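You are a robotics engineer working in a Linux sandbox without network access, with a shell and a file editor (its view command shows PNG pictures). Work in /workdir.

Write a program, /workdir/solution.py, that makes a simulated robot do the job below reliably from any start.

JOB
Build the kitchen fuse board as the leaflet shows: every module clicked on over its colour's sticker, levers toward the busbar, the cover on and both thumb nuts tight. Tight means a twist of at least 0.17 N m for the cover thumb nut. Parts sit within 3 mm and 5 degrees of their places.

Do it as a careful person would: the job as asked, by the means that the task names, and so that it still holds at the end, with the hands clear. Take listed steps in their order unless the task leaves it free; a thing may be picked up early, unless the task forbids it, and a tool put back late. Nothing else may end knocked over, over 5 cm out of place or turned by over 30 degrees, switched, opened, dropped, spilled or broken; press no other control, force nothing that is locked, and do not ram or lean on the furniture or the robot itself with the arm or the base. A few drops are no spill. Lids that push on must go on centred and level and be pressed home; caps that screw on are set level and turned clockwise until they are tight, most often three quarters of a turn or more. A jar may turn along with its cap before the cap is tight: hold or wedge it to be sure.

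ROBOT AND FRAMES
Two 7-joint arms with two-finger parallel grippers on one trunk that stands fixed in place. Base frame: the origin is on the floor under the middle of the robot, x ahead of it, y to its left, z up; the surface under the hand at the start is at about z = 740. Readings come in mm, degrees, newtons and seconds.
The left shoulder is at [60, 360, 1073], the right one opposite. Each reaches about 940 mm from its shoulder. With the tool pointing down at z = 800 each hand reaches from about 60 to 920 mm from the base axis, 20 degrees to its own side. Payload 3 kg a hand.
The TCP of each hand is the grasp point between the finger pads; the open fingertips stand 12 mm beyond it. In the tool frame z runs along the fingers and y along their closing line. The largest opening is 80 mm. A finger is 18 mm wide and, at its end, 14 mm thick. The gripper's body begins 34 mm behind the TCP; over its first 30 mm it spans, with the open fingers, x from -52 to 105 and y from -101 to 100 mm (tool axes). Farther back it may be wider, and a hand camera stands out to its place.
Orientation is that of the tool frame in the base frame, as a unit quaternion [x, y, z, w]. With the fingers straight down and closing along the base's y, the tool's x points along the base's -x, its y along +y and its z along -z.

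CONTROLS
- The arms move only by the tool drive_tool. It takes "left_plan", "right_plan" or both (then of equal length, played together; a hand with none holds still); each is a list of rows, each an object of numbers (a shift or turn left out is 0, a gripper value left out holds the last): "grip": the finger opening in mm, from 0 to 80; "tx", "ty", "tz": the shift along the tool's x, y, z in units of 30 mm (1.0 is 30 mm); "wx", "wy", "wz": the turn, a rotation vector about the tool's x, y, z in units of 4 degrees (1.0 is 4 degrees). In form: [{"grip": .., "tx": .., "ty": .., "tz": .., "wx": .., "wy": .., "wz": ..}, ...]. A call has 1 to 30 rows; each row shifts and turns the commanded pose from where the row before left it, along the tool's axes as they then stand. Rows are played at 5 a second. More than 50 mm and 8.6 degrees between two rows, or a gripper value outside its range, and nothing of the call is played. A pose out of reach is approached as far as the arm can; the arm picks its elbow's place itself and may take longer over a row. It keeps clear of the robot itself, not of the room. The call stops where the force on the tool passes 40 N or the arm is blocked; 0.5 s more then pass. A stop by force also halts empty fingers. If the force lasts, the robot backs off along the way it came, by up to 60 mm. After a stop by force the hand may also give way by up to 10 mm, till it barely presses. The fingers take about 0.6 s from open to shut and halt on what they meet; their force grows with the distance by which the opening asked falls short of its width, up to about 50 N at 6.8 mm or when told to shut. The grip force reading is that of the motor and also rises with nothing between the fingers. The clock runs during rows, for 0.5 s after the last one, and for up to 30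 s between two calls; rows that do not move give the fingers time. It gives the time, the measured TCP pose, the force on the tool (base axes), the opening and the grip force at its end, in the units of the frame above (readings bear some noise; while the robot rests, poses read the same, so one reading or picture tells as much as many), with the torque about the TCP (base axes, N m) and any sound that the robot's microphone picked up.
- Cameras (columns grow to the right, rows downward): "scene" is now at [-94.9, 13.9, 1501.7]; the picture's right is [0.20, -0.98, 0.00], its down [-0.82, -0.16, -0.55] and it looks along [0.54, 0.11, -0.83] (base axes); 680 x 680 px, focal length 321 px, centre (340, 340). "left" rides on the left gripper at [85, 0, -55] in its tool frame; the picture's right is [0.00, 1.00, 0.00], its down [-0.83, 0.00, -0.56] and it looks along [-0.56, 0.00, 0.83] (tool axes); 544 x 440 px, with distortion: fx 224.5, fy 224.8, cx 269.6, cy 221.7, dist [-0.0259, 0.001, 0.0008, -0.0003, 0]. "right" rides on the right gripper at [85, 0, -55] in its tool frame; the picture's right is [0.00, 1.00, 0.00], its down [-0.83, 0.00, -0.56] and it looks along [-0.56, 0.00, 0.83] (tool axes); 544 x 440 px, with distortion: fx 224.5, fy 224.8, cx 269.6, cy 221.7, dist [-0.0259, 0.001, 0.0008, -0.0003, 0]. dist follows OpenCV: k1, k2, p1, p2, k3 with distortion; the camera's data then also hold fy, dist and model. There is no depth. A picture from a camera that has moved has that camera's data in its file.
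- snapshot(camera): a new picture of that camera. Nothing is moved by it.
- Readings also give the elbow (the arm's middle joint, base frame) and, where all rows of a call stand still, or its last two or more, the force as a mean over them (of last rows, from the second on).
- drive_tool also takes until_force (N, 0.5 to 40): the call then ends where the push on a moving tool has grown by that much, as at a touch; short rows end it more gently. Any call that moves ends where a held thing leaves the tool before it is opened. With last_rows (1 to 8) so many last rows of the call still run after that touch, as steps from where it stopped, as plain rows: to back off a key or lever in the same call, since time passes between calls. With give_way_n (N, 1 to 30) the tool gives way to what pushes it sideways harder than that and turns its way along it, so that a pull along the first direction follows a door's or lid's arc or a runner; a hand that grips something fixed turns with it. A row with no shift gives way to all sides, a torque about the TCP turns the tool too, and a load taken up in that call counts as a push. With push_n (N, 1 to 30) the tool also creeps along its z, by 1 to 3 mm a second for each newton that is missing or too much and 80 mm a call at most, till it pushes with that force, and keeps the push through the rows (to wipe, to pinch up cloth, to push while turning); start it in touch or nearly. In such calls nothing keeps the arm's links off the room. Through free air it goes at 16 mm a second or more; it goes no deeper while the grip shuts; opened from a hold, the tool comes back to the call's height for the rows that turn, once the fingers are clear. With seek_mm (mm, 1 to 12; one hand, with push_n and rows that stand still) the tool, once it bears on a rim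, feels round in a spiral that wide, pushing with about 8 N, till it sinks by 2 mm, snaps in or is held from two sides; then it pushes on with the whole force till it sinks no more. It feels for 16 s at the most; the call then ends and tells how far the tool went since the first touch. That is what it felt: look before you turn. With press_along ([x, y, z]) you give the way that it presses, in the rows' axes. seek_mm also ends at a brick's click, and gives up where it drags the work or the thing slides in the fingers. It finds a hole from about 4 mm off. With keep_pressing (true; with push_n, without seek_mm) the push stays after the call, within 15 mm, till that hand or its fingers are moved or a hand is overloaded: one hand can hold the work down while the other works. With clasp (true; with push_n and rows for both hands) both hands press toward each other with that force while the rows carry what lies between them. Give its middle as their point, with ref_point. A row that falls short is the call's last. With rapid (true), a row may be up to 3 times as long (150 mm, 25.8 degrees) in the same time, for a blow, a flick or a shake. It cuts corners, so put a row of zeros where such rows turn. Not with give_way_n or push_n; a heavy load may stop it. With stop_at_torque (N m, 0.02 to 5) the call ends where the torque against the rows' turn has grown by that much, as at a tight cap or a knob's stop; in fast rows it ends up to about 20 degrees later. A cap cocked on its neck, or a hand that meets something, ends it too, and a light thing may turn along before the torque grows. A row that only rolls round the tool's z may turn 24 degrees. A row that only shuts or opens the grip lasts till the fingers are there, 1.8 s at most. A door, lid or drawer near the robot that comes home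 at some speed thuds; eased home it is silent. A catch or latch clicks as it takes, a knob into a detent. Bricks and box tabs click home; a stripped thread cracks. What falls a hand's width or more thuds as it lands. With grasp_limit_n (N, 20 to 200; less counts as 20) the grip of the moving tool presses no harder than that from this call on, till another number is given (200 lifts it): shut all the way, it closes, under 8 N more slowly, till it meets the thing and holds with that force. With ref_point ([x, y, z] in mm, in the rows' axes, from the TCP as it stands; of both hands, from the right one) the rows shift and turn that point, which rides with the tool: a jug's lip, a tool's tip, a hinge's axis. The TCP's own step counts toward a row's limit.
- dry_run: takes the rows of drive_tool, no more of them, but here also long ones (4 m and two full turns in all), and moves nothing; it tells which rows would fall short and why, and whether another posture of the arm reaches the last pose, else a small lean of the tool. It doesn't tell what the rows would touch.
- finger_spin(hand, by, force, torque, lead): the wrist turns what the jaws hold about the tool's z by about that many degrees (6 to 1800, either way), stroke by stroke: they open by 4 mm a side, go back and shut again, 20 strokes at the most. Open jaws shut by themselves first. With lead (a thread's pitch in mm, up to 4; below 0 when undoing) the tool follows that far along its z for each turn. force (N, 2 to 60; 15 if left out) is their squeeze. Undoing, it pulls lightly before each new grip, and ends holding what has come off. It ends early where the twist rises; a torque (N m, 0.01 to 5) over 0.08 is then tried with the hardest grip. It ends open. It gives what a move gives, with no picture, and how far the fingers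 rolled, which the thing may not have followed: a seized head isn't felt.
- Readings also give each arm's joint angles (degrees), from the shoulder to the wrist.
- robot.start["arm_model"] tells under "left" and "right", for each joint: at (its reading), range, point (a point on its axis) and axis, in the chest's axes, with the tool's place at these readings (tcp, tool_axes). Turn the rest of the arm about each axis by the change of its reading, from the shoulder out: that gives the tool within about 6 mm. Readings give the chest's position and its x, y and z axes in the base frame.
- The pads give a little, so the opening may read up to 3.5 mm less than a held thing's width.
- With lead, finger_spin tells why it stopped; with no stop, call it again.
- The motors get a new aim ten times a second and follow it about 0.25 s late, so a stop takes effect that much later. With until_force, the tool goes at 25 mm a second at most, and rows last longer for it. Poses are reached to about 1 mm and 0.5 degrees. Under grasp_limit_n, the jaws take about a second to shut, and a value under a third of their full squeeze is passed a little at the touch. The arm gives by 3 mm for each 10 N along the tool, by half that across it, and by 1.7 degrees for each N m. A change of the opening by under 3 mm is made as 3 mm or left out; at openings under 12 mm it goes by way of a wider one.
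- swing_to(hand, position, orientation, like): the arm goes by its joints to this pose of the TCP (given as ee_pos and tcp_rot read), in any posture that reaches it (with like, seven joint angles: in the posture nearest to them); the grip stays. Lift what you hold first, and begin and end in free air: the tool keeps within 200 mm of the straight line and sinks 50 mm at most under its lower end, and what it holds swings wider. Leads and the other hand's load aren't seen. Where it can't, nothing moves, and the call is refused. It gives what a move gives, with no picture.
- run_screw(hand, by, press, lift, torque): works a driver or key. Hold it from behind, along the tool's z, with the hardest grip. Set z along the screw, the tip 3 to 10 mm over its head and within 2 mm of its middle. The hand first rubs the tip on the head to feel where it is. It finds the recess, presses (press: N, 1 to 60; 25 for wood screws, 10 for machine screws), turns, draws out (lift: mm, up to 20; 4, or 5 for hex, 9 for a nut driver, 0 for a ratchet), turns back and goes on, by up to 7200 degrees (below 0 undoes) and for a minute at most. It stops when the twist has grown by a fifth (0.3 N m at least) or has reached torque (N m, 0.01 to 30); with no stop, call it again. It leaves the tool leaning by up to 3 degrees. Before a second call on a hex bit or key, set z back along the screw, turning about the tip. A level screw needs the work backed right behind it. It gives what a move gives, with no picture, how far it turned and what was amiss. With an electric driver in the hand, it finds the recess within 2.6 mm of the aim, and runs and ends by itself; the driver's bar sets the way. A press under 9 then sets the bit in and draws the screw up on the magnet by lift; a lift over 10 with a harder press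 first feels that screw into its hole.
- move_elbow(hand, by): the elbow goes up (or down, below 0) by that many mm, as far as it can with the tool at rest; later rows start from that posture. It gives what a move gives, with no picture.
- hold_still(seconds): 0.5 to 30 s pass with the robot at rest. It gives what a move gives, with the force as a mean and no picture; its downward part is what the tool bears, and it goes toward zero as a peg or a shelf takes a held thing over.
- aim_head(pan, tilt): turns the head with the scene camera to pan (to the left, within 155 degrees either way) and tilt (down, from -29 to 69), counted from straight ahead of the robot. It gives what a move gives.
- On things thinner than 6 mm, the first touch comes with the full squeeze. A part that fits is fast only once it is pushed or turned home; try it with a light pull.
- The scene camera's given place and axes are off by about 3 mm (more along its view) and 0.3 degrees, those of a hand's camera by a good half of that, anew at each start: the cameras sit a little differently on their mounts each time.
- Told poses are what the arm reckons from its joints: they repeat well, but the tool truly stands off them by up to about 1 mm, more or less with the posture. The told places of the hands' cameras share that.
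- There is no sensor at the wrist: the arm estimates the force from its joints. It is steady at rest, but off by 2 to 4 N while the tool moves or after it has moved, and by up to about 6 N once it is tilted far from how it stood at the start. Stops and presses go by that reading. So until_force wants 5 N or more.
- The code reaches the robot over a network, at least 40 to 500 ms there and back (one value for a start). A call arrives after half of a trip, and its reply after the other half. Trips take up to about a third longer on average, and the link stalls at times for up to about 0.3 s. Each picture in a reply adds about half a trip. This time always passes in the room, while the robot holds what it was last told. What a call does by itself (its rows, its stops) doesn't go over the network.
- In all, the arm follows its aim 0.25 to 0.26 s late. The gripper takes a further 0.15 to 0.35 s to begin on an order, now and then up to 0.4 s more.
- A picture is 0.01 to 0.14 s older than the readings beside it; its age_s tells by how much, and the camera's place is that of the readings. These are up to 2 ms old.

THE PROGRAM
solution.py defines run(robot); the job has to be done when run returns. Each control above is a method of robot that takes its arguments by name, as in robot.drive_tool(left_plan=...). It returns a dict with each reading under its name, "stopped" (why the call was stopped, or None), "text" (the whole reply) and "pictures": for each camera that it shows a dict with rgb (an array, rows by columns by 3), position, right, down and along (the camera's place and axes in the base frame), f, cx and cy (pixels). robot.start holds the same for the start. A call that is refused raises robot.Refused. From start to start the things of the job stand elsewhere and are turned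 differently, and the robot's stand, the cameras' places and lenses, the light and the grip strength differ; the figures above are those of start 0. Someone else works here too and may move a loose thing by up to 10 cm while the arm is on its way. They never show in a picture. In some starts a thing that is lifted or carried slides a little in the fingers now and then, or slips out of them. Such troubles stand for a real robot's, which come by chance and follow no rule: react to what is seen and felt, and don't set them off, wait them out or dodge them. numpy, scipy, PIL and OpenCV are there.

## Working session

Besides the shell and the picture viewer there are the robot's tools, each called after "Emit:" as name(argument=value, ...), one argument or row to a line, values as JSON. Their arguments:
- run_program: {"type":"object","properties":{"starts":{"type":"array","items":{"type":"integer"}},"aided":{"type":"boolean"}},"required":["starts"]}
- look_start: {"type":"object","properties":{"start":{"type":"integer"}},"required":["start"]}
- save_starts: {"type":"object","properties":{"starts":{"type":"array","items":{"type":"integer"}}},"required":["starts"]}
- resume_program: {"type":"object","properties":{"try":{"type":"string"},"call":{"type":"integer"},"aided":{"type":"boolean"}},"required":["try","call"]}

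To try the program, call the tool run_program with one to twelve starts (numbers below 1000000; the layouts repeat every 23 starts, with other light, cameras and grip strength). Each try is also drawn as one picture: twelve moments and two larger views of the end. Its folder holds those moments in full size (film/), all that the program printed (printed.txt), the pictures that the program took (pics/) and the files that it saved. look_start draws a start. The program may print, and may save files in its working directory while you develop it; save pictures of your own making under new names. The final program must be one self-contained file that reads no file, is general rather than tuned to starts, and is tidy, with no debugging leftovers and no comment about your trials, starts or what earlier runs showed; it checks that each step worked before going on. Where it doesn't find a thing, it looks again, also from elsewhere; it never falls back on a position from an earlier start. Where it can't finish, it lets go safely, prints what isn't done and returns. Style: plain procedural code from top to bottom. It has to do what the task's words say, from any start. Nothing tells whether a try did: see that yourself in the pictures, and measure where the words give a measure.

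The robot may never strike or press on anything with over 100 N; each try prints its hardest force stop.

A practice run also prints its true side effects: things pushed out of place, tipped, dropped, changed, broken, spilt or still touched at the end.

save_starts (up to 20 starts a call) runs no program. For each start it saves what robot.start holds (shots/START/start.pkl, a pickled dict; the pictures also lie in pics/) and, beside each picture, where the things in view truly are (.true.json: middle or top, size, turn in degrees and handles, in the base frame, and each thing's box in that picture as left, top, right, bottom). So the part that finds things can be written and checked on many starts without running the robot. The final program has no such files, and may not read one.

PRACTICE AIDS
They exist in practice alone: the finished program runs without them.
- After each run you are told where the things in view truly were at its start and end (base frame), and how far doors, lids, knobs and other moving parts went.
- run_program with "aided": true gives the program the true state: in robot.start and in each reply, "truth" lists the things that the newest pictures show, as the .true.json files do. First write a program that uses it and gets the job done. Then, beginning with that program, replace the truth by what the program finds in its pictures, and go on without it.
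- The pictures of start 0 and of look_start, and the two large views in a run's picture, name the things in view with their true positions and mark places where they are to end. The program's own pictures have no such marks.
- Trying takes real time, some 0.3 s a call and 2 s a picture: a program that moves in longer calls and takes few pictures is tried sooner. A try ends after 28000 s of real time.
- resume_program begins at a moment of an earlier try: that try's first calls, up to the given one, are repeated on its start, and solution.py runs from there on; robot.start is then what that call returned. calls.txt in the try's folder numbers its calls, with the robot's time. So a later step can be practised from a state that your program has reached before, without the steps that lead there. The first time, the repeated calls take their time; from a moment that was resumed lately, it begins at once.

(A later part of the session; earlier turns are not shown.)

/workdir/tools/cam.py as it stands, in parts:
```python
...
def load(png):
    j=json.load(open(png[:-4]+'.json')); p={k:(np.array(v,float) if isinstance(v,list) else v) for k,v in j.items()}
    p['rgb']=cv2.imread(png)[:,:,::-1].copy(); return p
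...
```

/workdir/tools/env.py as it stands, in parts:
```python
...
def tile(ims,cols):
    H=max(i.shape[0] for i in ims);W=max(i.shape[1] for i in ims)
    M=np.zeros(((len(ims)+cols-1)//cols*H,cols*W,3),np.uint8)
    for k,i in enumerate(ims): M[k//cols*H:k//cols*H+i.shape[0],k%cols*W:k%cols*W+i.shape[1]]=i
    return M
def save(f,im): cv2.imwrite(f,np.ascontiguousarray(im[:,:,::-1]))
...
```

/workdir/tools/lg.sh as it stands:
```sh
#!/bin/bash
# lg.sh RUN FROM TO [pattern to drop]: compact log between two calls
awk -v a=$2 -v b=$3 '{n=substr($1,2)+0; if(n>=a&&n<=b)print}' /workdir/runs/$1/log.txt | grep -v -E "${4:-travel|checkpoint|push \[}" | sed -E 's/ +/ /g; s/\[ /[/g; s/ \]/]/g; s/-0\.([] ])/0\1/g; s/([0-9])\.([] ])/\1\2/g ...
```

Emit:
run_program(
  starts=[72,73,74,75,76,77,78,79,80,81,82,83],
)

```text
start 72: the program ran to its end; ended at 2088 s after 1322 calls; force stops 0; side effects: none; picture: runs/040_start72/film.png
truly, at the start (base frame, mm): fuse board case middle [569.0, -14.0, 776.0], turned -178.0 degrees; cable entry grommet middle [519.0, 223.0, 751.0], turned -28.0 degrees; cable entry grommet middle [241.0, -46.0, 751.0], turned -118.0 degrees; cable entry grommet middle [300.0, -34.0, 751.0], turned 13.0 degrees; yellow busbar middle [253.0, 152.0, 753.0], turned 60.0 degrees; fuse board cover middle [570.0, -207.0, 754.0], turned 180.0 degrees; red isolator middle [389.0, -269.0, 758.0], turned 105.0 degrees; yellow safety trip middle [318.0, -110.0, 758.0], turned -158.0 degrees; black hob breaker middle [792.0, -31.0, 777.0], turned -173.0 degrees; purple oven breaker middle [754.0, -221.0, 777.0], turned -172.0 degrees; blue worktop breaker middle [408.0, -159.0, 777.0], turned -179.0 degrees; orange washer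 breaker middle [734.0, 63.0, 777.0], turned -173.0 degrees; pink fridge breaker middle [814.0, -199.0, 777.0], turned 147.0 degrees; green lighting breaker middle [745.0, -74.0, 777.0], turned 175.0 degrees; blanking module middle [812.0, 162.0, 749.0], turned 3.0 degrees; rail end stop middle [871.0, -88.0, 759.0], turned -158.0 degrees
truly, at the end (base frame, mm): fuse board case middle [567.0, -13.0, 776.0], turned -179.0 degrees; cable entry grommet middle [620.0, -90.0, 758.0], turned -178.0 degrees; cable entry grommet middle [569.0, -92.0, 758.0], turned 1.0 degrees; cable entry grommet middle [517.0, -92.0, 758.0], turned -179.0 degrees; fuse board cover middle [566.0, -13.0, 784.0], turned -179.0 degrees; red isolator middle [648.0, -11.0, 783.0], turned -178.0 degrees; yellow safety trip middle [612.0, -12.0, 783.0], turned -178.0 degrees; black hob breaker middle [585.0, -13.0, 783.0], turned -179.0 degrees; purple oven breaker middle [567.0, -13.0, 783.0], turned -179.0 degrees; blue worktop breaker middle [549.0, -13.0, 783.0], turned -179.0 degrees; orange washer breaker middle [531.0, -14.0, 783.0], turned -179.0 degrees; pink fridge breaker middle [513.0, -14.0, 783.0], turned -179.0 degrees; green lighting breaker middle [495.0, -14.0, 783.0], turned -178.0 degrees; blanking module middle [476.0, -15.0, 779.0], turned 1.0 degrees; cover thumb nut middle [461.0, 41.0, 806.0], turned 3.0 degrees; cover thumb nut middle [672.0, -67.0, 806.0], turned 170.0 degrees
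1066 nut fail; The fuse board is built and both nuts are tight.

start 73: the program ran to its end; ended at 1688 s after 1188 calls; force stops 2, the hardest at 43 N; side effects: none; picture: runs/040_start73/film.png
truly, at the start (base frame, mm): fuse board case middle [565.0, 20.0, 776.0], turned -179.0 degrees; cable entry grommet middle [361.0, 225.0, 751.0], turned -156.0 degrees; cable entry grommet middle [429.0, 263.0, 751.0], turned -38.0 degrees; cable entry grommet middle [294.0, -188.0, 751.0], turned 114.0 degrees; yellow busbar middle [234.0, 44.0, 753.0], turned 97.0 degrees; fuse board cover middle [570.0, -157.0, 754.0], turned 180.0 degrees; red isolator middle [303.0, -99.0, 777.0], turned 163.0 degrees; yellow safety trip middle [308.0, 64.0, 758.0], turned 178.0 degrees; black hob breaker middle [791.0, -6.0, 777.0], turned 170.0 degrees; purple oven breaker middle [899.0, -118.0, 777.0], turned 168.0 degrees; blue worktop breaker middle [399.0, -168.0, 777.0], turned 175.0 degrees; orange washer breaker middle [674.0, 181.0, 777.0], turned 160.0 degrees; pink fridge breaker middle [742.0, -141.0, 777.0], turned -162.0 degrees; green lighting breaker middle [745.0, 12.0, 777.0], turned 180.0 degrees; blanking module middle [563.0, 242.0, 749.0], turned 169.0 degrees; rail end stop middle [838.0, -56.0, 759.0], turned -161.0 degrees
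truly, at the end (base frame, mm): fuse board case middle [564.0, 20.0, 776.0], turned -179.0 degrees; cable entry grommet middle [617.0, -57.0, 758.0], turned 1.0 degrees; cable entry grommet middle [565.0, -58.0, 758.0], turned -179.0 degrees; cable entry grommet middle [513.0, -59.0, 758.0], turned 1.0 degrees; fuse board cover middle [564.0, 20.0, 784.0], turned -179.0 degrees; red isolator middle [645.0, 22.0, 783.0], turned -179.0 degrees; yellow safety trip middle [609.0, 21.0, 783.0], turned -179.0 degrees; black hob breaker middle [582.0, 21.0, 783.0], turned -179.0 degrees; purple oven breaker middle [564.0, 20.0, 783.0], turned -180.0 degrees; blue worktop breaker middle [546.0, 20.0, 783.0], turned -180.0 degrees; orange washer breaker middle [528.0, 20.0, 783.0], turned -179.0 degrees; pink fridge breaker middle [510.0, 20.0, 783.0], turned -179.0 degrees; green lighting breaker middle [492.0, 20.0, 783.0], turned -180.0 degrees; blanking module middle [474.0, 19.0, 779.0], turned 1.0 degrees; cover thumb nut middle [459.0, 75.0, 806.0], turned -39.0 degrees; cover thumb nut middle [669.0, -34.0, 806.0], turned 86.0 degrees
The fuse board is built and both nuts are tight.

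start 74: the program ran to its end; ended at 1653 s after 1219 calls; force stops 0; side effects: none; picture: runs/040_start74/film.png
truly, at the start (base frame, mm): fuse board case middle [524.0, 126.0, 776.0], turned 178.0 degrees; cable entry grommet middle [258.0, -16.0, 751.0], turned 63.0 degrees; cable entry grommet middle [537.0, 289.0, 751.0], turned -159.0 degrees; cable entry grommet middle [251.0, 46.0, 751.0], turned -132.0 degrees; yellow busbar middle [360.0, 126.0, 753.0], turned 80.0 degrees; fuse board cover middle [555.0, -66.0, 754.0], turned -178.0 degrees; red isolator middle [306.0, -103.0, 758.0], turned -11.0 degrees; yellow safety trip middle [317.0, 308.0, 758.0], turned -125.0 degrees; black hob breaker middle [747.0, -58.0, 777.0], turned -145.0 degrees; purple oven breaker middle [875.0, -17.0, 777.0], turned 174.0 degrees; blue worktop breaker middle [394.0, -39.0, 777.0], turned 177.0 degrees; orange washer breaker middle [774.0, 156.0, 777.0], turned -166.0 degrees; pink fridge breaker middle [799.0, 43.0, 777.0], turned -144.0 degrees; green lighting breaker middle [716.0, 93.0, 777.0], turned -159.0 degrees; blanking module middle [690.0, 310.0, 749.0], turned 151.0 degrees; rail end stop middle [795.0, 291.0, 759.0], turned -166.0 degrees
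truly, at the end (base frame, mm): fuse board case middle [523.0, 125.0, 776.0], turned 178.0 degrees; cable entry grommet middle [467.0, 49.0, 758.0], turned 178.0 degrees; cable entry grommet middle [572.0, 45.0, 758.0], turned -2.0 degrees; cable entry grommet middle [520.0, 47.0, 758.0], turned -2.0 degrees; fuse board cover middle [523.0, 125.0, 784.0], turned 178.0 degrees; red isolator middle [604.0, 122.0, 783.0], turned 178.0 degrees; yellow safety trip middle [568.0, 124.0, 783.0], turned 177.0 degrees; black hob breaker middle [541.0, 125.0, 783.0], turned 177.0 degrees; purple oven breaker middle [523.0, 125.0, 783.0], turned 177.0 degrees; blue worktop breaker middle [505.0, 126.0, 783.0], turned 178.0 degrees; orange washer breaker middle [487.0, 127.0, 783.0], turned 178.0 degrees; pink fridge breaker middle [469.0, 128.0, 783.0], turned 178.0 degrees; green lighting breaker middle [451.0, 128.0, 783.0], turned 177.0 degrees; blanking module middle [432.0, 129.0, 779.0], turned -2.0 degrees; cover thumb nut middle [624.0, 65.0, 806.0], turned 91.0 degrees; cover thumb nut middle [421.0, 186.0, 806.0], turned -87.0 degrees
The fuse board is built and both nuts are tight.

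start 75: the program ran to its end; ended at 1768 s after 1241 calls; force stops 0; side effects: none; picture: runs/040_start75/film.png
truly, at the start (base frame, mm): fuse board case middle [575.0, 23.0, 776.0], turned -178.0 degrees; cable entry grommet middle [354.0, 196.0, 751.0], turned -97.0 degrees; cable entry grommet middle [495.0, 156.0, 751.0], turned -156.0 degrees; cable entry grommet middle [409.0, 3.0, 751.0], turned 8.0 degrees; yellow busbar middle [224.0, -5.0, 753.0], turned -90.0 degrees; fuse board cover middle [563.0, -166.0, 754.0], turned 179.0 degrees; red isolator middle [339.0, -216.0, 758.0], turned 79.0 degrees; yellow safety trip middle [384.0, 114.0, 758.0], turned 102.0 degrees; black hob breaker middle [796.0, -41.0, 777.0], turned 177.0 degrees; purple oven breaker middle [890.0, -15.0, 777.0], turned 179.0 degrees; blue worktop breaker middle [403.0, -120.0, 777.0], turned 180.0 degrees; orange washer breaker middle [743.0, 57.0, 777.0], turned 163.0 degrees; pink fridge breaker middle [774.0, -165.0, 777.0], turned -150.0 degrees; green lighting breaker middle [759.0, -54.0, 777.0], turned 179.0 degrees; blanking module middle [614.0, 255.0, 749.0], turned -170.0 degrees; rail end stop middle [826.0, 190.0, 759.0], turned -147.0 degrees
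truly, at the end (base frame, mm): fuse board case middle [574.0, 23.0, 776.0], turned -178.0 degrees; cable entry grommet middle [576.0, -55.0, 758.0], turned 2.0 degrees; cable entry grommet middle [628.0, -54.0, 758.0], turned 2.0 degrees; cable entry grommet middle [524.0, -57.0, 758.0], turned -178.0 degrees; fuse board cover middle [573.0, 23.0, 784.0], turned -178.0 degrees; red isolator middle [655.0, 25.0, 783.0], turned -178.0 degrees; yellow safety trip middle [619.0, 24.0, 783.0], turned -179.0 degrees; black hob breaker middle [592.0, 23.0, 783.0], turned -179.0 degrees; purple oven breaker middle [574.0, 23.0, 783.0], turned -179.0 degrees; blue worktop breaker middle [556.0, 22.0, 783.0], turned -178.0 degrees; orange washer breaker middle [538.0, 22.0, 783.0], turned -178.0 degrees; pink fridge breaker middle [520.0, 21.0, 783.0], turned -179.0 degrees; green lighting breaker middle [502.0, 21.0, 783.0], turned -178.0 degrees; blanking module middle [484.0, 20.0, 779.0], turned 2.0 degrees; cover thumb nut middle [468.0, 76.0, 806.0], turned -131.0 degrees; cover thumb nut middle [679.0, -30.0, 806.0], turned -170.0 degrees
The fuse board is built and both nuts are tight.

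start 76: the program ran to its end; ended at 1970 s after 1253 calls; force stops 0; side effects: none; picture: runs/040_start76/film.png
truly, at the start (base frame, mm): fuse board case middle [578.0, 76.0, 776.0], turned -111.0 degrees; cable entry grommet middle [557.0, -116.0, 751.0], turned -46.0 degrees; cable entry grommet middle [353.0, -326.0, 751.0], turned 155.0 degrees; cable entry grommet middle [420.0, 117.0, 751.0], turned -5.0 degrees; yellow busbar middle [313.0, 105.0, 753.0], turned -125.0 degrees; fuse board cover middle [567.0, -262.0, 754.0], turned 176.0 degrees; red isolator middle [351.0, -223.0, 777.0], turned 180.0 degrees; yellow safety trip middle [250.0, -156.0, 758.0], turned -94.0 degrees; black hob breaker middle [785.0, -195.0, 777.0], turned -162.0 degrees; purple oven breaker middle [895.0, -189.0, 777.0], turned 178.0 degrees; blue worktop breaker middle [404.0, -248.0, 777.0], turned 175.0 degrees; orange washer breaker middle [732.0, -16.0, 777.0], turned -171.0 degrees; pink fridge breaker middle [786.0, -78.0, 777.0], turned 165.0 degrees; green lighting breaker middle [729.0, -194.0, 777.0], turned 172.0 degrees; blanking module middle [837.0, 69.0, 749.0], turned 103.0 degrees; rail end stop middle [728.0, -98.0, 759.0], turned -179.0 degrees
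truly, at the end (base frame, mm): fuse board case middle [576.0, 76.0, 776.0], turned -112.0 degrees; fuse board cover middle [576.0, 77.0, 784.0], turned -112.0 degrees; red isolator middle [606.0, 151.0, 783.0], turned -112.0 degrees; yellow safety trip middle [592.0, 118.0, 783.0], turned -112.0 degrees; black hob breaker middle [582.0, 93.0, 783.0], turned -112.0 degrees; purple oven breaker middle [576.0, 76.0, 783.0], turned -112.0 degrees; blue worktop breaker middle [569.0, 59.0, 783.0], turned -112.0 degrees; orange washer breaker middle [562.0, 43.0, 783.0], turned -112.0 degrees; pink fridge breaker middle [556.0, 26.0, 783.0], turned -112.0 degrees; green lighting breaker middle [549.0, 9.0, 783.0], turned -112.0 degrees; blanking module middle [543.0, -8.0, 779.0], turned -112.0 degrees; cover thumb nut middle [485.0, 0.0, 806.0], turned 124.0 degrees; cover thumb nut middle [666.0, 152.0, 806.0], turned -145.0 degrees
The fuse board is built and both nuts are tight.

start 77: the program ran to its end; ended at 1966 s after 1273 calls; force stops 0; side effects: none; picture: runs/040_start77/film.png
truly, at the start (base frame, mm): fuse board case middle [576.0, 35.0, 776.0], turned -177.0 degrees; cable entry grommet middle [391.0, 51.0, 751.0], turned 168.0 degrees; cable entry grommet middle [522.0, 260.0, 751.0], turned 35.0 degrees; cable entry grommet middle [270.0, 23.0, 751.0], turned -19.0 degrees; yellow busbar middle [304.0, 157.0, 753.0], turned 79.0 degrees; fuse board cover middle [574.0, -166.0, 754.0], turned 177.0 degrees; red isolator middle [340.0, -216.0, 758.0], turned 18.0 degrees; yellow safety trip middle [251.0, -159.0, 758.0], turned 9.0 degrees; black hob breaker middle [785.0, -54.0, 777.0], turned 174.0 degrees; purple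 oven breaker middle [879.0, -84.0, 777.0], turned -179.0 degrees; blue worktop breaker middle [389.0, -17.0, 777.0], turned 149.0 degrees; orange washer breaker middle [767.0, 118.0, 777.0], turned -171.0 degrees; pink fridge breaker middle [827.0, -83.0, 777.0], turned 174.0 degrees; green lighting breaker middle [739.0, -37.0, 777.0], turned 170.0 degrees; blanking module middle [840.0, 162.0, 749.0], turned -2.0 degrees; rail end stop middle [832.0, 55.0, 759.0], turned -165.0 degrees
truly, at the end (base frame, mm): fuse board case middle [575.0, 36.0, 776.0], turned -177.0 degrees; cable entry grommet middle [527.0, -45.0, 758.0], turned 3.0 degrees; cable entry grommet middle [631.0, -40.0, 758.0], turned -177.0 degrees; cable entry grommet middle [579.0, -43.0, 758.0], turned -177.0 degrees; fuse board cover middle [575.0, 36.0, 784.0], turned -177.0 degrees; red isolator middle [656.0, 40.0, 783.0], turned -177.0 degrees; yellow safety trip middle [620.0, 38.0, 783.0], turned -177.0 degrees; black hob breaker middle [593.0, 37.0, 783.0], turned -177.0 degrees; purple oven breaker middle [575.0, 36.0, 783.0], turned -177.0 degrees; blue worktop breaker middle [557.0, 35.0, 783.0], turned -177.0 degrees; orange washer breaker middle [539.0, 34.0, 783.0], turned -177.0 degrees; pink fridge breaker middle [521.0, 34.0, 783.0], turned -177.0 degrees; green lighting breaker middle [503.0, 33.0, 783.0], turned -177.0 degrees; blanking module middle [485.0, 32.0, 779.0], turned 3.0 degrees; cover thumb nut middle [468.0, 87.0, 806.0], turned 110.0 degrees; cover thumb nut middle [681.0, -15.0, 806.0], turned 126.0 degrees
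The fuse board is built and both nuts are tight.

start 78: the program ran to its end; ended at 2033 s after 1228 calls; force stops 0; side effects: none; picture: runs/040_start78/film.png
truly, at the start (base frame, mm): fuse board case middle [584.0, 33.0, 776.0], turned 178.0 degrees; cable entry grommet middle [357.0, -46.0, 751.0], turned 166.0 degrees; cable entry grommet middle [340.0, -231.0, 751.0], turned -54.0 degrees; cable entry grommet middle [470.0, 177.0, 751.0], turned 140.0 degrees; yellow busbar middle [401.0, 220.0, 753.0], turned 85.0 degrees; fuse board cover middle [582.0, -176.0, 754.0], turned 179.0 degrees; red isolator middle [336.0, -124.0, 777.0], turned 173.0 degrees; yellow safety trip middle [239.0, -146.0, 777.0], turned 180.0 degrees; black hob breaker middle [791.0, 72.0, 777.0], turned -171.0 degrees; purple oven breaker middle [901.0, -47.0, 777.0], turned -179.0 degrees; blue worktop breaker middle [398.0, -134.0, 777.0], turned -178.0 degrees; orange washer breaker middle [659.0, 198.0, 777.0], turned 148.0 degrees; pink fridge breaker middle [815.0, -161.0, 777.0], turned 161.0 degrees; green lighting breaker middle [746.0, -111.0, 777.0], turned 165.0 degrees; blanking module middle [551.0, 224.0, 749.0], turned -65.0 degrees; rail end stop middle [757.0, 154.0, 759.0], turned -163.0 degrees
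truly, at the end (base frame, mm): fuse board case middle [583.0, 32.0, 776.0], turned 178.0 degrees; cable entry grommet middle [528.0, -44.0, 758.0], turned -2.0 degrees; cable entry grommet middle [580.0, -46.0, 758.0], turned 178.0 degrees; cable entry grommet middle [632.0, -49.0, 758.0], turned -2.0 degrees; fuse board cover middle [582.0, 32.0, 784.0], turned 178.0 degrees; red isolator middle [664.0, 29.0, 783.0], turned 178.0 degrees; yellow safety trip middle [628.0, 31.0, 783.0], turned 178.0 degrees; black hob breaker middle [601.0, 32.0, 783.0], turned 178.0 degrees; purple oven breaker middle [583.0, 32.0, 783.0], turned 177.0 degrees; blue worktop breaker middle [565.0, 33.0, 783.0], turned 177.0 degrees; orange washer breaker middle [547.0, 34.0, 783.0], turned 178.0 degrees; pink fridge breaker middle [529.0, 35.0, 783.0], turned 177.0 degrees; green lighting breaker middle [511.0, 35.0, 783.0], turned 178.0 degrees; blanking module middle [493.0, 36.0, 779.0], turned 178.0 degrees; cover thumb nut middle [685.0, -28.0, 806.0], turned -121.0 degrees; cover thumb nut middle [482.0, 93.0, 806.0], turned -133.0 degrees
752 white m fail; The fuse board is built and both nuts are tight.

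start 79: the program ran to its end; ended at 2493 s after 1409 calls; force stops 0; side effects: none; picture: runs/040_start79/film.png
truly, at the start (base frame, mm): fuse board case middle [579.0, -48.0, 776.0], turned 179.0 degrees; cable entry grommet middle [599.0, 135.0, 751.0], turned -20.0 degrees; cable entry grommet middle [240.0, -284.0, 751.0], turned 147.0 degrees; cable entry grommet middle [487.0, 214.0, 751.0], turned -88.0 degrees; yellow busbar middle [292.0, 167.0, 753.0], turned 109.0 degrees; fuse board cover middle [575.0, -243.0, 754.0], turned 178.0 degrees; red isolator middle [323.0, -98.0, 758.0], turned -44.0 degrees; yellow safety trip middle [357.0, -356.0, 758.0], turned -104.0 degrees; black hob breaker middle [784.0, -133.0, 777.0], turned -168.0 degrees; purple oven breaker middle [882.0, -258.0, 777.0], turned -164.0 degrees; blue worktop breaker middle [386.0, -249.0, 777.0], turned 159.0 degrees; orange washer breaker middle [753.0, -28.0, 777.0], turned -166.0 degrees; pink fridge breaker middle [858.0, -154.0, 777.0], turned -168.0 degrees; green lighting breaker middle [735.0, -142.0, 777.0], turned 177.0 degrees; blanking module middle [800.0, -259.0, 749.0], turned 5.0 degrees; rail end stop middle [834.0, -20.0, 759.0], turned -164.0 degrees
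truly, at the end (base frame, mm): fuse board case middle [569.0, -42.0, 776.0], turned 178.0 degrees; cable entry grommet middle [618.0, -122.0, 758.0], turned 178.0 degrees; cable entry grommet middle [514.0, -118.0, 758.0], turned -2.0 degrees; cable entry grommet middle [566.0, -120.0, 758.0], turned 178.0 degrees; fuse board cover middle [569.0, -42.0, 784.0], turned 178.0 degrees; red isolator middle [650.0, -45.0, 783.0], turned 178.0 degrees; yellow safety trip middle [614.0, -43.0, 783.0], turned 178.0 degrees; black hob breaker middle [587.0, -42.0, 783.0], turned 178.0 degrees; purple oven breaker middle [569.0, -42.0, 783.0], turned 178.0 degrees; blue worktop breaker middle [551.0, -41.0, 783.0], turned 178.0 degrees; orange washer breaker middle [533.0, -40.0, 783.0], turned 178.0 degrees; pink fridge breaker middle [515.0, -40.0, 783.0], turned 178.0 degrees; green lighting breaker middle [497.0, -39.0, 783.0], turned 178.0 degrees; blanking module middle [479.0, -38.0, 779.0], turned -2.0 degrees; cover thumb nut middle [467.0, 18.0, 806.0], turned -43.0 degrees; cover thumb nut middle [671.0, -101.0, 806.0], turned 39.0 degrees
1255 nut fail; The fuse board is built and both nuts are tight.

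start 80: the program ran to its end; ended at 1870 s after 1325 calls; force stops 0; side effects: none; picture: runs/040_start80/film.png
truly, at the start (base frame, mm): fuse board case middle [591.0, 124.0, 776.0], turned 98.0 degrees; cable entry grommet middle [258.0, -182.0, 751.0], turned -4.0 degrees; cable entry grommet middle [241.0, 80.0, 751.0], turned 86.0 degrees; cable entry grommet middle [296.0, 199.0, 751.0], turned 67.0 degrees; yellow busbar middle [388.0, 46.0, 753.0], turned 78.0 degrees; fuse board cover middle [572.0, -143.0, 754.0], turned -173.0 degrees; red isolator middle [354.0, -123.0, 777.0], turned 176.0 degrees; yellow safety trip middle [271.0, -100.0, 758.0], turned 96.0 degrees; black hob breaker middle [775.0, -152.0, 777.0], turned -148.0 degrees; purple oven breaker middle [911.0, -66.0, 777.0], turned -174.0 degrees; blue worktop breaker middle [403.0, -163.0, 777.0], turned -176.0 degrees; orange washer breaker middle [733.0, 138.0, 777.0], turned -159.0 degrees; pink fridge breaker middle [801.0, -27.0, 777.0], turned -176.0 degrees; green lighting breaker middle [733.0, 8.0, 777.0], turned -179.0 degrees; blanking module middle [787.0, 96.0, 773.0], turned -175.0 degrees; rail end stop middle [858.0, -16.0, 759.0], turned 157.0 degrees
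truly, at the end (base frame, mm): fuse board case middle [591.0, 124.0, 776.0], turned 98.0 degrees; cable entry grommet middle [506.0, 165.0, 758.0], turned -82.0 degrees; cable entry grommet middle [514.0, 113.0, 758.0], turned 98.0 degrees; cable entry grommet middle [521.0, 62.0, 758.0], turned 98.0 degrees; fuse board cover middle [591.0, 124.0, 784.0], turned 99.0 degrees; red isolator middle [603.0, 44.0, 783.0], turned 98.0 degrees; yellow safety trip middle [598.0, 80.0, 783.0], turned 98.0 degrees; black hob breaker middle [594.0, 106.0, 783.0], turned 98.0 degrees; purple oven breaker middle [591.0, 124.0, 783.0], turned 99.0 degrees; blue worktop breaker middle [589.0, 142.0, 783.0], turned 98.0 degrees; orange washer breaker middle [586.0, 160.0, 783.0], turned 98.0 degrees; pink fridge breaker middle [583.0, 178.0, 783.0], turned 98.0 degrees; green lighting breaker middle [581.0, 195.0, 783.0], turned 98.0 degrees; blanking module middle [578.0, 213.0, 779.0], turned -82.0 degrees; cover thumb nut middle [632.0, 235.0, 806.0], turned 10.0 degrees; cover thumb nut middle [551.0, 13.0, 806.0], turned 10.0 degrees
1164 nut fail; The fuse board is built and both nuts are tight.

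start 81: the program ran to its end; ended at 1899 s after 1363 calls; force stops 0; side effects: none; picture: runs/040_start81/film.png
truly, at the start (base frame, mm): fuse board case middle [570.0, 35.0, 776.0], turned -180.0 degrees; cable entry grommet middle [405.0, 2.0, 751.0], turned -95.0 degrees; cable entry grommet middle [488.0, 179.0, 751.0], turned 77.0 degrees; cable entry grommet middle [324.0, 5.0, 751.0], turned -149.0 degrees; yellow busbar middle [422.0, 205.0, 753.0], turned -94.0 degrees; fuse board cover middle [569.0, -151.0, 754.0], turned 180.0 degrees; red isolator middle [345.0, -88.0, 777.0], turned 179.0 degrees; yellow safety trip middle [263.0, -80.0, 777.0], turned -165.0 degrees; black hob breaker middle [787.0, 4.0, 777.0], turned -159.0 degrees; purple oven breaker middle [900.0, -90.0, 777.0], turned -158.0 degrees; blue worktop breaker middle [392.0, -176.0, 777.0], turned -177.0 degrees; orange washer breaker middle [692.0, 194.0, 777.0], turned -162.0 degrees; pink fridge breaker middle [811.0, -109.0, 777.0], turned -175.0 degrees; green lighting breaker middle [729.0, -61.0, 777.0], turned -172.0 degrees; blanking module middle [747.0, -174.0, 749.0], turned -175.0 degrees; rail end stop middle [856.0, 130.0, 759.0], turned 168.0 degrees
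truly, at the end (base frame, mm): fuse board case middle [569.0, 35.0, 776.0], turned -180.0 degrees; cable entry grommet middle [570.0, -43.0, 758.0], turned 0.0 degrees; cable entry grommet middle [621.0, -43.0, 758.0], turned -180.0 degrees; cable entry grommet middle [518.0, -44.0, 758.0], turned 0.0 degrees; fuse board cover middle [569.0, 35.0, 784.0], turned 180.0 degrees; red isolator middle [650.0, 35.0, 783.0], turned 180.0 degrees; yellow safety trip middle [614.0, 35.0, 783.0], turned -180.0 degrees; black hob breaker middle [587.0, 35.0, 783.0], turned -180.0 degrees; purple oven breaker middle [569.0, 35.0, 783.0], turned 180.0 degrees; blue worktop breaker middle [551.0, 35.0, 783.0], turned 180.0 degrees; orange washer breaker middle [533.0, 35.0, 783.0], turned 180.0 degrees; pink fridge breaker middle [515.0, 35.0, 783.0], turned 180.0 degrees; green lighting breaker middle [497.0, 35.0, 783.0], turned 180.0 degrees; blanking module middle [479.0, 35.0, 779.0], turned 0.0 degrees; cover thumb nut middle [465.0, 91.0, 806.0], turned 169.0 degrees; cover thumb nut middle [673.0, -21.0, 806.0], turned -61.0 degrees
196 busbar fail; 342 neutral fail; 912 white m fail; The fuse board is built and both nuts are tight.

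start 82: the program ran to its end; ended at 2897 s after 1691 calls; force stops 3, the hardest at 42 N; side effects: none; picture: runs/040_start82/film.png
truly, at the start (base frame, mm): fuse board case middle [570.0, 85.0, 776.0], turned 180.0 degrees; cable entry grommet middle [361.0, -4.0, 751.0], turned -73.0 degrees; cable entry grommet middle [682.0, 224.0, 751.0], turned -16.0 degrees; cable entry grommet middle [387.0, -134.0, 751.0], turned -9.0 degrees; yellow busbar middle [250.0, 254.0, 753.0], turned 62.0 degrees; fuse board cover middle [579.0, -103.0, 754.0], turned 175.0 degrees; red isolator middle [418.0, 272.0, 758.0], turned 88.0 degrees; yellow safety trip middle [244.0, 7.0, 758.0], turned 155.0 degrees; black hob breaker middle [788.0, 106.0, 777.0], turned -164.0 degrees; purple oven breaker middle [905.0, -35.0, 777.0], turned 165.0 degrees; blue worktop breaker middle [414.0, -48.0, 777.0], turned -172.0 degrees; orange washer breaker middle [740.0, 190.0, 777.0], turned 177.0 degrees; pink fridge breaker middle [850.0, 8.0, 777.0], turned 178.0 degrees; green lighting breaker middle [749.0, 9.0, 777.0], turned -178.0 degrees; blanking module middle [781.0, -119.0, 749.0], turned 142.0 degrees; rail end stop middle [825.0, 203.0, 759.0], turned -172.0 degrees
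truly, at the end (base frame, mm): fuse board case middle [575.0, 64.0, 776.0], turned 168.0 degrees; cable entry grommet middle [559.0, -13.0, 758.0], turned 168.0 degrees; cable entry grommet middle [610.0, -23.0, 758.0], turned 168.0 degrees; cable entry grommet middle [507.0, -2.0, 758.0], turned 168.0 degrees; yellow busbar middle [574.0, 114.0, 757.0], turned 169.0 degrees; fuse board cover middle [575.0, -109.0, 754.0], turned 174.0 degrees; red isolator middle [652.0, 48.0, 782.0], turned 168.0 degrees; yellow safety trip middle [618.0, 55.0, 782.0], turned 168.0 degrees; black hob breaker middle [592.0, 61.0, 782.0], turned 168.0 degrees; purple oven breaker middle [575.0, 64.0, 783.0], turned 168.0 degrees; blue worktop breaker middle [557.0, 68.0, 783.0], turned 168.0 degrees; orange washer breaker middle [539.0, 72.0, 783.0], turned 169.0 degrees; pink fridge breaker middle [522.0, 75.0, 783.0], turned 169.0 degrees; green lighting breaker middle [504.0, 79.0, 783.0], turned 168.0 degrees; blanking module middle [486.0, 83.0, 779.0], turned -12.0 degrees; rail end stop middle [676.0, 43.0, 765.0], turned -12.0 degrees
277 neutral fail; 1098 end sto fail; 1171 end sto fail; 1243 end sto fail; 1314 end sto fail; 1387 end sto fail; 1458 end sto fail; 1531 end sto fail; 1604 end sto fail; end stop NO PLAN
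1687 end sto fail; Not done: end stop, cover, nut, nut

start 83: the program ran to its end; ended at 2228 s after 1322 calls; force stops 0; side effects: none; picture: runs/040_start83/film.png
truly, at the start (base frame, mm): fuse board case middle [517.0, 160.0, 776.0], turned 95.0 degrees; cable entry grommet middle [309.0, 21.0, 751.0], turned -160.0 degrees; cable entry grommet middle [361.0, 8.0, 751.0], turned -39.0 degrees; cable entry grommet middle [342.0, -160.0, 751.0], turned 45.0 degrees; yellow busbar middle [329.0, 177.0, 753.0], turned 85.0 degrees; fuse board cover middle [576.0, -73.0, 754.0], turned 177.0 degrees; red isolator middle [355.0, -89.0, 777.0], turned -179.0 degrees; yellow safety trip middle [250.0, -109.0, 758.0], turned -25.0 degrees; black hob breaker middle [778.0, -97.0, 777.0], turned -150.0 degrees; purple oven breaker middle [902.0, -82.0, 777.0], turned 141.0 degrees; blue worktop breaker middle [414.0, -114.0, 777.0], turned -171.0 degrees; orange washer breaker middle [713.0, 117.0, 777.0], turned -146.0 degrees; pink fridge breaker middle [842.0, 22.0, 777.0], turned -148.0 degrees; green lighting breaker middle [649.0, 78.0, 777.0], turned -169.0 degrees; blanking module middle [701.0, 260.0, 749.0], turned 103.0 degrees; rail end stop middle [838.0, 111.0, 759.0], turned -172.0 degrees
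truly, at the end (base frame, mm): fuse board case middle [517.0, 161.0, 776.0], turned 95.0 degrees; cable entry grommet middle [439.0, 154.0, 758.0], turned 95.0 degrees; cable entry grommet middle [443.0, 102.0, 758.0], turned -85.0 degrees; cable entry grommet middle [434.0, 206.0, 758.0], turned -85.0 degrees; fuse board cover middle [517.0, 162.0, 784.0], turned 95.0 degrees; red isolator middle [524.0, 82.0, 782.0], turned 95.0 degrees; yellow safety trip middle [521.0, 117.0, 782.0], turned 96.0 degrees; black hob breaker middle [519.0, 144.0, 782.0], turned 95.0 degrees; purple oven breaker middle [517.0, 161.0, 783.0], turned 95.0 degrees; blue worktop breaker middle [515.0, 179.0, 783.0], turned 95.0 degrees; orange washer breaker middle [514.0, 197.0, 783.0], turned 95.0 degrees; pink fridge breaker middle [512.0, 215.0, 783.0], turned 95.0 degrees; green lighting breaker middle [510.0, 233.0, 783.0], turned 95.0 degrees; blanking module middle [509.0, 251.0, 779.0], turned -85.0 degrees; cover thumb nut middle [470.0, 53.0, 806.0], turned 119.0 degrees; cover thumb nut middle [563.0, 270.0, 806.0], turned -177.0 degrees
276 neutral fail; The fuse board is built and both nuts are tight.
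```

```bash
cd /workdir; W=260 tools/lg.sh 040_start82 1010 1260 | grep -v 'fit case' | head -90
```

```text
[1010] gripped 44.1 of 45.0 off [-0.2 0 0.1]
[1014] fit load white module shift [-0.3 0.1 0.3] turn [-0.1 -0.1 0] sharp 0.64 n 150 [0.64, 0.64, 0.51, 0.63]
[1028] ## lowered 0.0 off [-0.1 -0.5 0.7] turn [0 0 -0.1] F [1.5 0.5 0.8] op 44.1
[1029] ! ['heard: snap']
[1037] ! ['LIMIT at 41 N ']
[1037] ## pressed off [1.7 -0.2 -0.4] turn [0.4 0.9 0] F [2.5 0.7 0.4] op 44.1
[1040] fit after white module shift [-0.9 0 0.1] turn [-0.2 0 0.1] sharp 0.76 n 85 
[1040] seated [0.9 0.2 0.1] [0.2 0 0.1]
[1040] === end stop [823.2 202.5 759.2] left site 0 [-8 0 33.5] y7 p-15 > y180 p-15 slack 14 worth 15 SEAT
[1044] fit seen end stop shift [1.9 1.3 -0.4] turn [0 0 0.2] sharp 0.49 n 151 [0.48, 0.48, 0.48, 0.48]
[1046] fit seen end stop shift [0.4 -0.4 -0.8] turn [0 0 0.1] sharp 0.51 n 155 [0.5, 0.5, 0.5, 0.5]
[1052] gripped 47.0 of 48.0 off [0.2 -0.2 -0.1]
[1056] fit load end stop shift [-1 0.1 0.4] turn [0 -0.1 0] sharp 0.74 n 118 [0.74, 0.74, 0.74, 0.68]
[1064] fit load end stop shift [3.4 0.4 -2.2] turn [-0.1 -3.2 0.1] sharp 0.43 n 86 [0.36, 0.31, 0.34, 0.43]
[1066] ! ['heard: pop, pop, pop']
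[1067] ! {'until_force': 6} ['heard: snap, snap, snap']
[1068] ## lowered 0.0 off [-0.3 0.6 1.5] turn [-0.1 -0.3 0] F [-2.1 -0.1 1.2] op 47.0
[1072] ! ['heard: snap']
[1075] ## pressed off [-2.8 0.3 0.2] turn [0.1 -0.3 0.1] F [-8.1 4.2 -2.7] op 47.0
[1078] fit after end stop shift [-0.4 -0.2 -0.8] turn [-0.1 -0.1 0.1] sharp 0.45 n 102 
[1078] seated [0.4 0.3 -0.8] [0.1 0.1 0.1]
[1078] === end stop [884.3 111.9 759.1] left site 0 [-10 0 36.5] y-174 p27 > y-180 p27 slack 14 worth 10 SEAT
[1083] fit seen end stop shift [0.8 1.1 -0.1] turn [0 0 -1] sharp 0.46 n 114 [0.46, 0.46, 0.46, 0.46]
[1085] fit seen end stop shift [0 -0.1 -0.5] turn [0 0 0] sharp 0.56 n 135 [0.39, 0.39, 0.39, 0.39]
[1093] gripped 47.0 of 48.0 off [-0.5 0.2 0.1]
[1095] ! swing_to ['stopped (left hand): the held thing left the tool']
[1096] put back 0.0
[1152] fallen end stop [(array([536., 111., 816]), 0.19), (array([616., 141., 784]), 0.17), (array([616., 133., 793]), 0.15), (array([632., 141., 784]), 0.15)] best 0.19
[1152] survey: cover [578 -104] up 0.43; case [569 82] up 0.38; end stop [536 111] ASKEW [0.63, -0.01, -0.77] 0.17; nut [376 46] up 0.29; nut [623 262] up 0.21
[1152] === end stop [535.7 111.3 815.8] left site 0 [10 0 22] y90 p51 > y60 p0 slack 14 worth 21 to [470.5 278.5]
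[1158] fit seen end stop shift [-7.5 -1.7 -0.2] turn [-0.6 -0.5 -0.7] sharp 0.37 n 173 [0.25, 0.34, 0.34, 0.34]
[1160] fit seen end stop shift [-0.4 -0.4 -0.7] turn [-1.7 0.1 -0.9] sharp 0.30 n 173 [0.27, 0.27, 0.2, 0.27]
[1169] gripped 0.0 of 48.0 off [-0.2 -0.1 -0.2]
[1225] fallen end stop [(array([574., 122., 811]), 0.17), (array([531., 118., 813]), 0.16), (array([555., 115., 821]), 0.16), (array([632., 145., 782]), 0.16)] best 0.17
[1225] survey: cover [579 -104] up 0.45; case [569 82] up 0.35; end stop [532 118] ASKEW [0.48, -0.03, -0.88] 0.14; nut [622 261] up 0.25; nut [376 46] up 0.18
[1225] === end stop [531.7 117.8 813.4] left site 0 [12.5 0 22] y-89 p-45 > y-150 p16 slack 14 worth 21 to [463.5 285.5]
[1231] fit seen end stop shift [1.5 0.7 0.4] turn [0.2 0.3 -3.2] sharp 0.43 n 120 [0.34, 0.35, 0.35, 0.35]
[1233] fit seen end stop shift [0.9 -2.8 -0.1] turn [0.7 0.2 -4.9] sharp 0.34 n 156 [0.23, 0.25, 0.2, 0.25]
[1241] gripped 0.0 of 48.0 off [0 -0.3 0]
```

View /workdir/runs/040_start82/film.png

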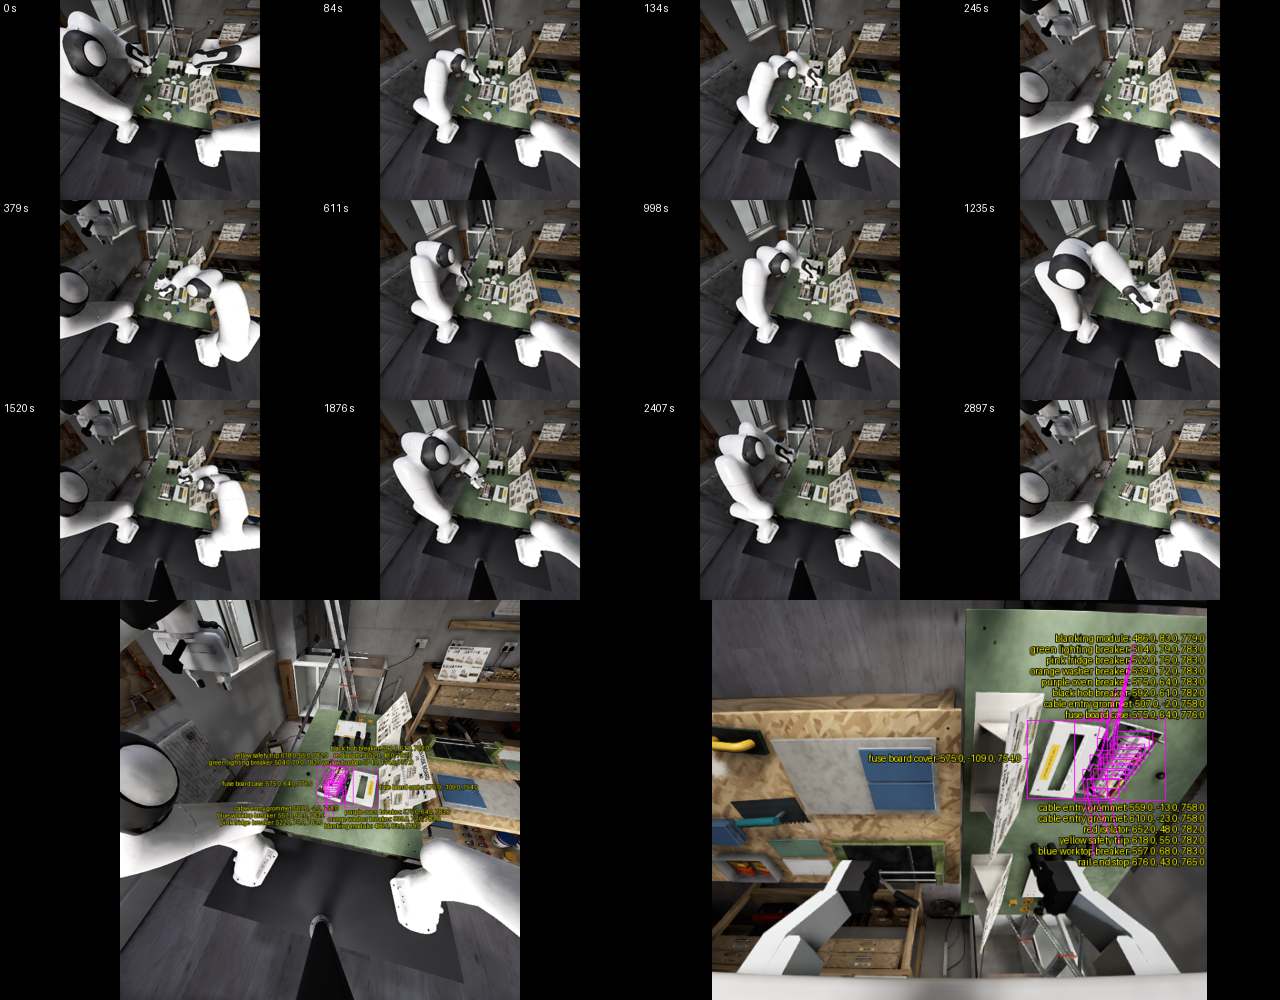

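```bash
cd /workdir && export OMP_NUM_THREADS=1; grep -E '^109[3-9] ' runs/040_start82/trace.txt | cut -c1-150; W=250 tools/lg.sh 040_start82 1093 1100 xx; cat > /tmp/v.py <<'EOF'
exec(open('/workdir/tools/env.py').read())
S=pickle.load(open('runs/040_start82/survey1152.pkl','rb'))
V=S['views']; print(len(V))
ims=[cv2.imdecode(v['image'],1)[:390] for v in V]
save('view/a.png',tile([(255*(i/255)**.7).astype(np.uint8) for i in [ims[k] for k in (4,6,8,10,12,14,16,18,20)]],3))
EOF
python /tmp/v.py
```

```text
1093 drive l [-305.4  -26.5   35.7] [-175.2   27.2] F [ 2.3 -0.9  0.5] T [ 4. 16.  1.] op 47.0  
1094 drive l [-305.6  -26.6   65.7] [-175.2   27.2] F [ 0.6 -0.6  0.1] T [ -4. -13.   3.] op 47.0  
1095 swing l [109.    4.8 157.4] [-179.8   27.3] F [ 3.5 -1.  -0.4] T [17. 14. 18.] op 36.8 STOP 
1096 drive l [108.8   5.  158.4] [-179.8   27.3] F [ 2.9 -0.8 -0.8] T [21.  3.  5.] op 0.0  
1097 drive l [108.8   5.  158.3] [-179.8   27.3] F [ 2.9 -0.7 -0.8] T [20.  4.  4.] op 62.3  
1098 drive l [109.5   5.  198.5] [-179.8   27.3] F [2.5 1.  1.3] T [-14.   5.  24.] op 62.3  
1099 drive l [109.4   5.  198.1] [-179.8   27.3] F [2.3 0.8 1.2] T [-12.   4.  23.] op 80.0  
[1093] gripped 47.0 of 48.0 off [-0.5 0.2 0.1]
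[1093] travel left [450.9 82.6 867.2] [-180 27] lifts 30 30 
[1094] travel left [450.9 82.6 867.2] [-180 27] lifts 0 30 
[1095] ! swing_to ['stopped (left hand): the held thing left the tool']
[1096] put back 0.0
[1098] checkpoint end stop cpu 354
[1099] travel left [471 80.1 935] [0 0] lifts 0 0 
24
```

View /workdir/view/a.png

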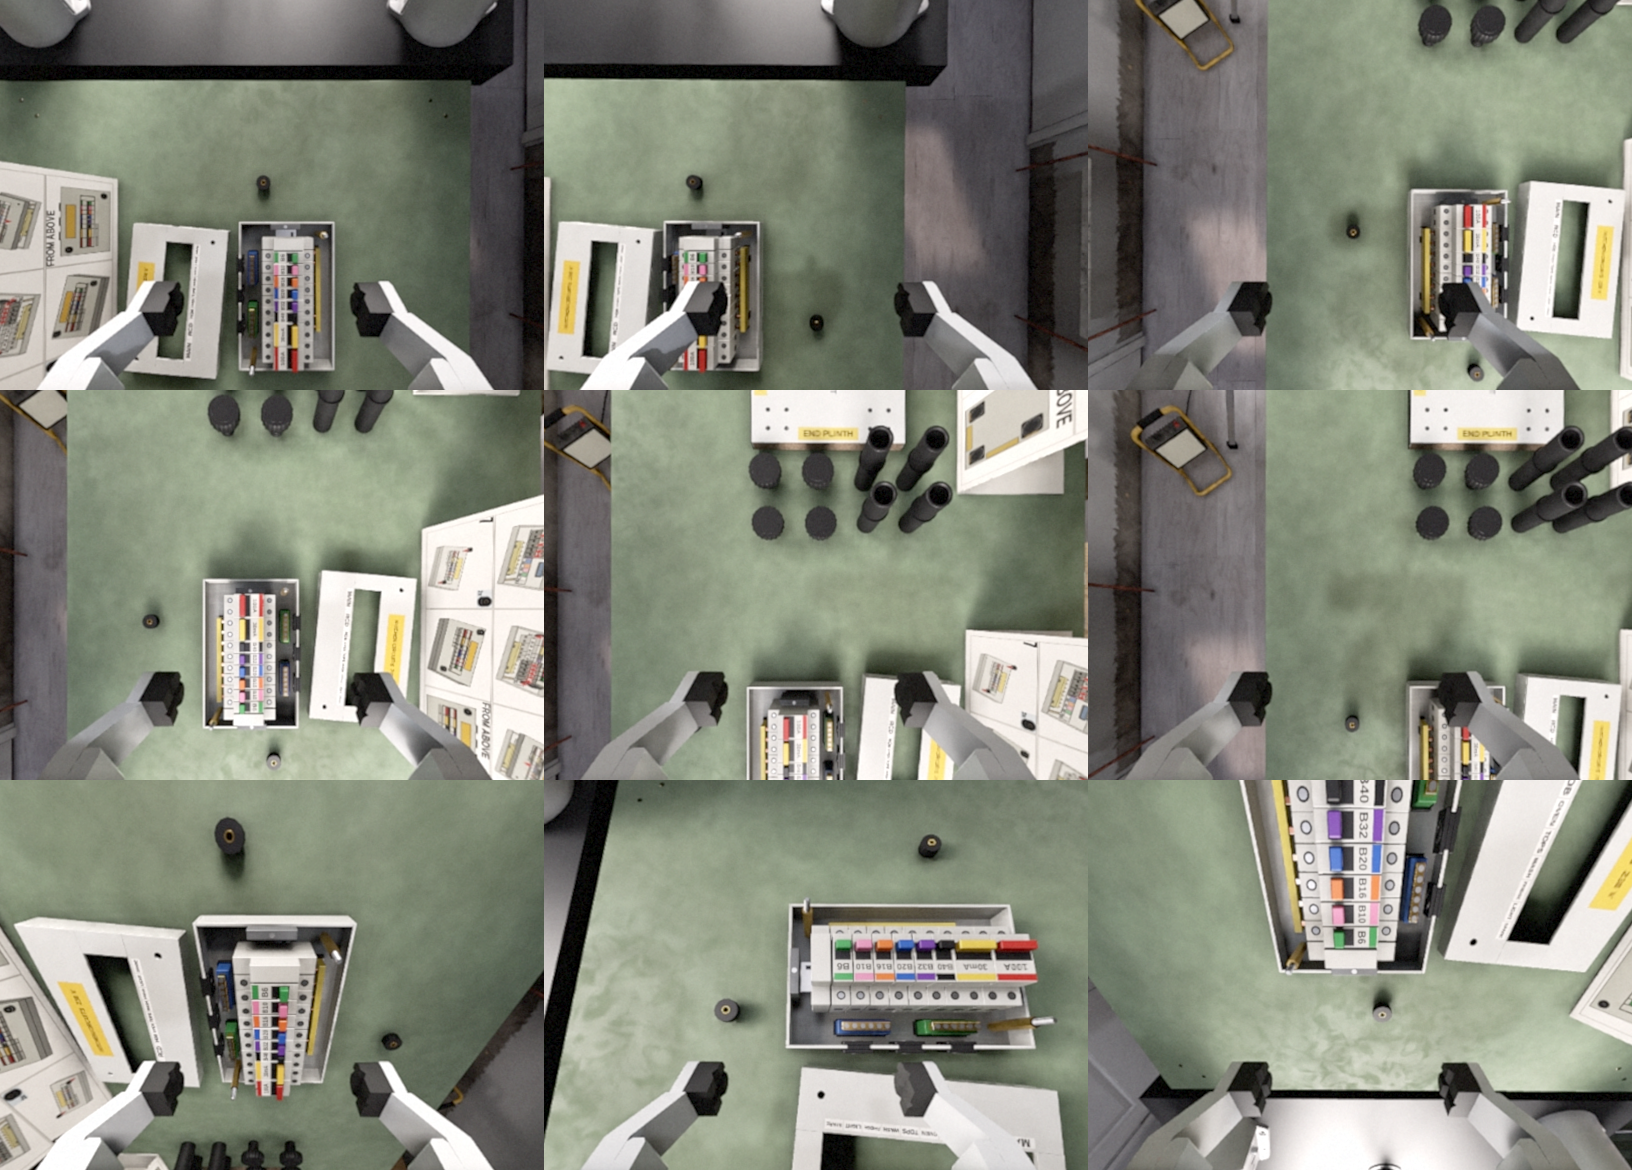

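```bash
cd /workdir && export OMP_NUM_THREADS=1; cat tools/drops.py | head -60; cat tools/tf4.py; ls tools
```

```text
exec(open('/workdir/tools/env.py').read())
KIND['cover thumb nut']='nut'
def load_drop(f):
    D=pickle.load(open(f,'rb')); JOB.update(D['state']); g=glob.glob('/workdir/runs/036_start%s/state00*.pkl'%f.split('start')[1][:2]); JOB['fixtures']=pickle.load(open(g[0],'rb'))['strangers'] if g else D['state']['strangers']
    build_model('case',kind_blocks()['case'])
    for k,seats in steps()[:len(steps())-len(JOB['to do'])]: add_to_case(k,seats[0])
    for v in D['views']: v['image']=cv2.imdecode(v['image'],1)
    D['name']=f.split('start')[1].replace('/drop','_')[:-4]
    c=[t for t in D['truth'] if KIND.get(t['name'])==D['lost']['kind'] or D['lost']['kind'].endswith(' bar') and D['lost']['kind'] in t['name']]
    D['true']=min(c,key=lambda t:np.linalg.norm(centre_of(D['lost'])[:2]-t['centre'][:2])) if c else None
    return D
def crop(view,point,size=200,mm=170):
    uv,d=project(view,np.array([point])); half=mm/2*view['focal']/d[0]; s=size/2/half
    return cv2.warpAffine((255*(view['image']/255)**.8).astype(np.uint8),np.array([[s,0,-s*(uv[0,0]-half)],[0,s,-s*(uv[0,1]-half)]]),(size,size),flags=cv2.INTER_CUBIC),lambda P:(project(view,P)[0]-uv[0]+half)*s
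FILES=sorted(glob.glob('/workdir/runs/036*/drop*.pkl'))
# tf4.py PART [names]: plans for the fallen things
exec(open('/workdir/tools/tf3.py').read())
for i,f in enumerate([f for f in FILES if not sys.argv[2:] or any(a in f.replace('/drop','_') for a in sys.argv[2:])]):
    if sys.argv[1]!='x' and i%2!=int(sys.argv[1]): continue
    D=setup(f)
    if not D: continue
    th=dict(D['thing'],number=99,fallen=True); kind=th['kind']; JOB['failed']=[]
    JOB['things']=[t for t in JOB['things'] if t['kind']!=kind and (t['number']<100 or os.environ.get('PILE'))]+[th]; t0=time.time()
    c=next_move(kind,dict(steps())[kind]); loc=apply(np.linalg.inv(JOB['case']['pose']),[centre_of(th)])[0]
    o=c and c[1]
    print(D['name'],kind[:7],loc.round().astype(int),th['pose'][2,:3].round(1),'%.0fs'%(time.time()-t0),'NO PLAN' if not c else ('CLEAR ' if c[0]['kind']!=kind else '')+'%s s%d p%d>%s'%(o['hand'][0],o.get('site',9),yaw_pitch(tool_at(c[0]['pose'],o))[1],'SEAT' if 'seat' in o else turn_of(dict(th,pose=o['goal']))),flush=True)
cam.py
close.py
cover_all.py
crop.py
d.py
drops.py
edit.py
env.py
far13.py
fit.py
fv.py
lg.sh
list.py
mcase.py
mfinger.py
mont.py
mparts.py
nm.py
refine.py
slips.py
stoproom.py
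stops.py
strip.py
sv.py
tf1.py
tf2.py
tf3.py
tf4.py
tf5.py
tfall.py
tp.py
tplan.py
tsearch.py
twin.py
why.py
why2.py
why3.py
why4.py
zoom.py
```

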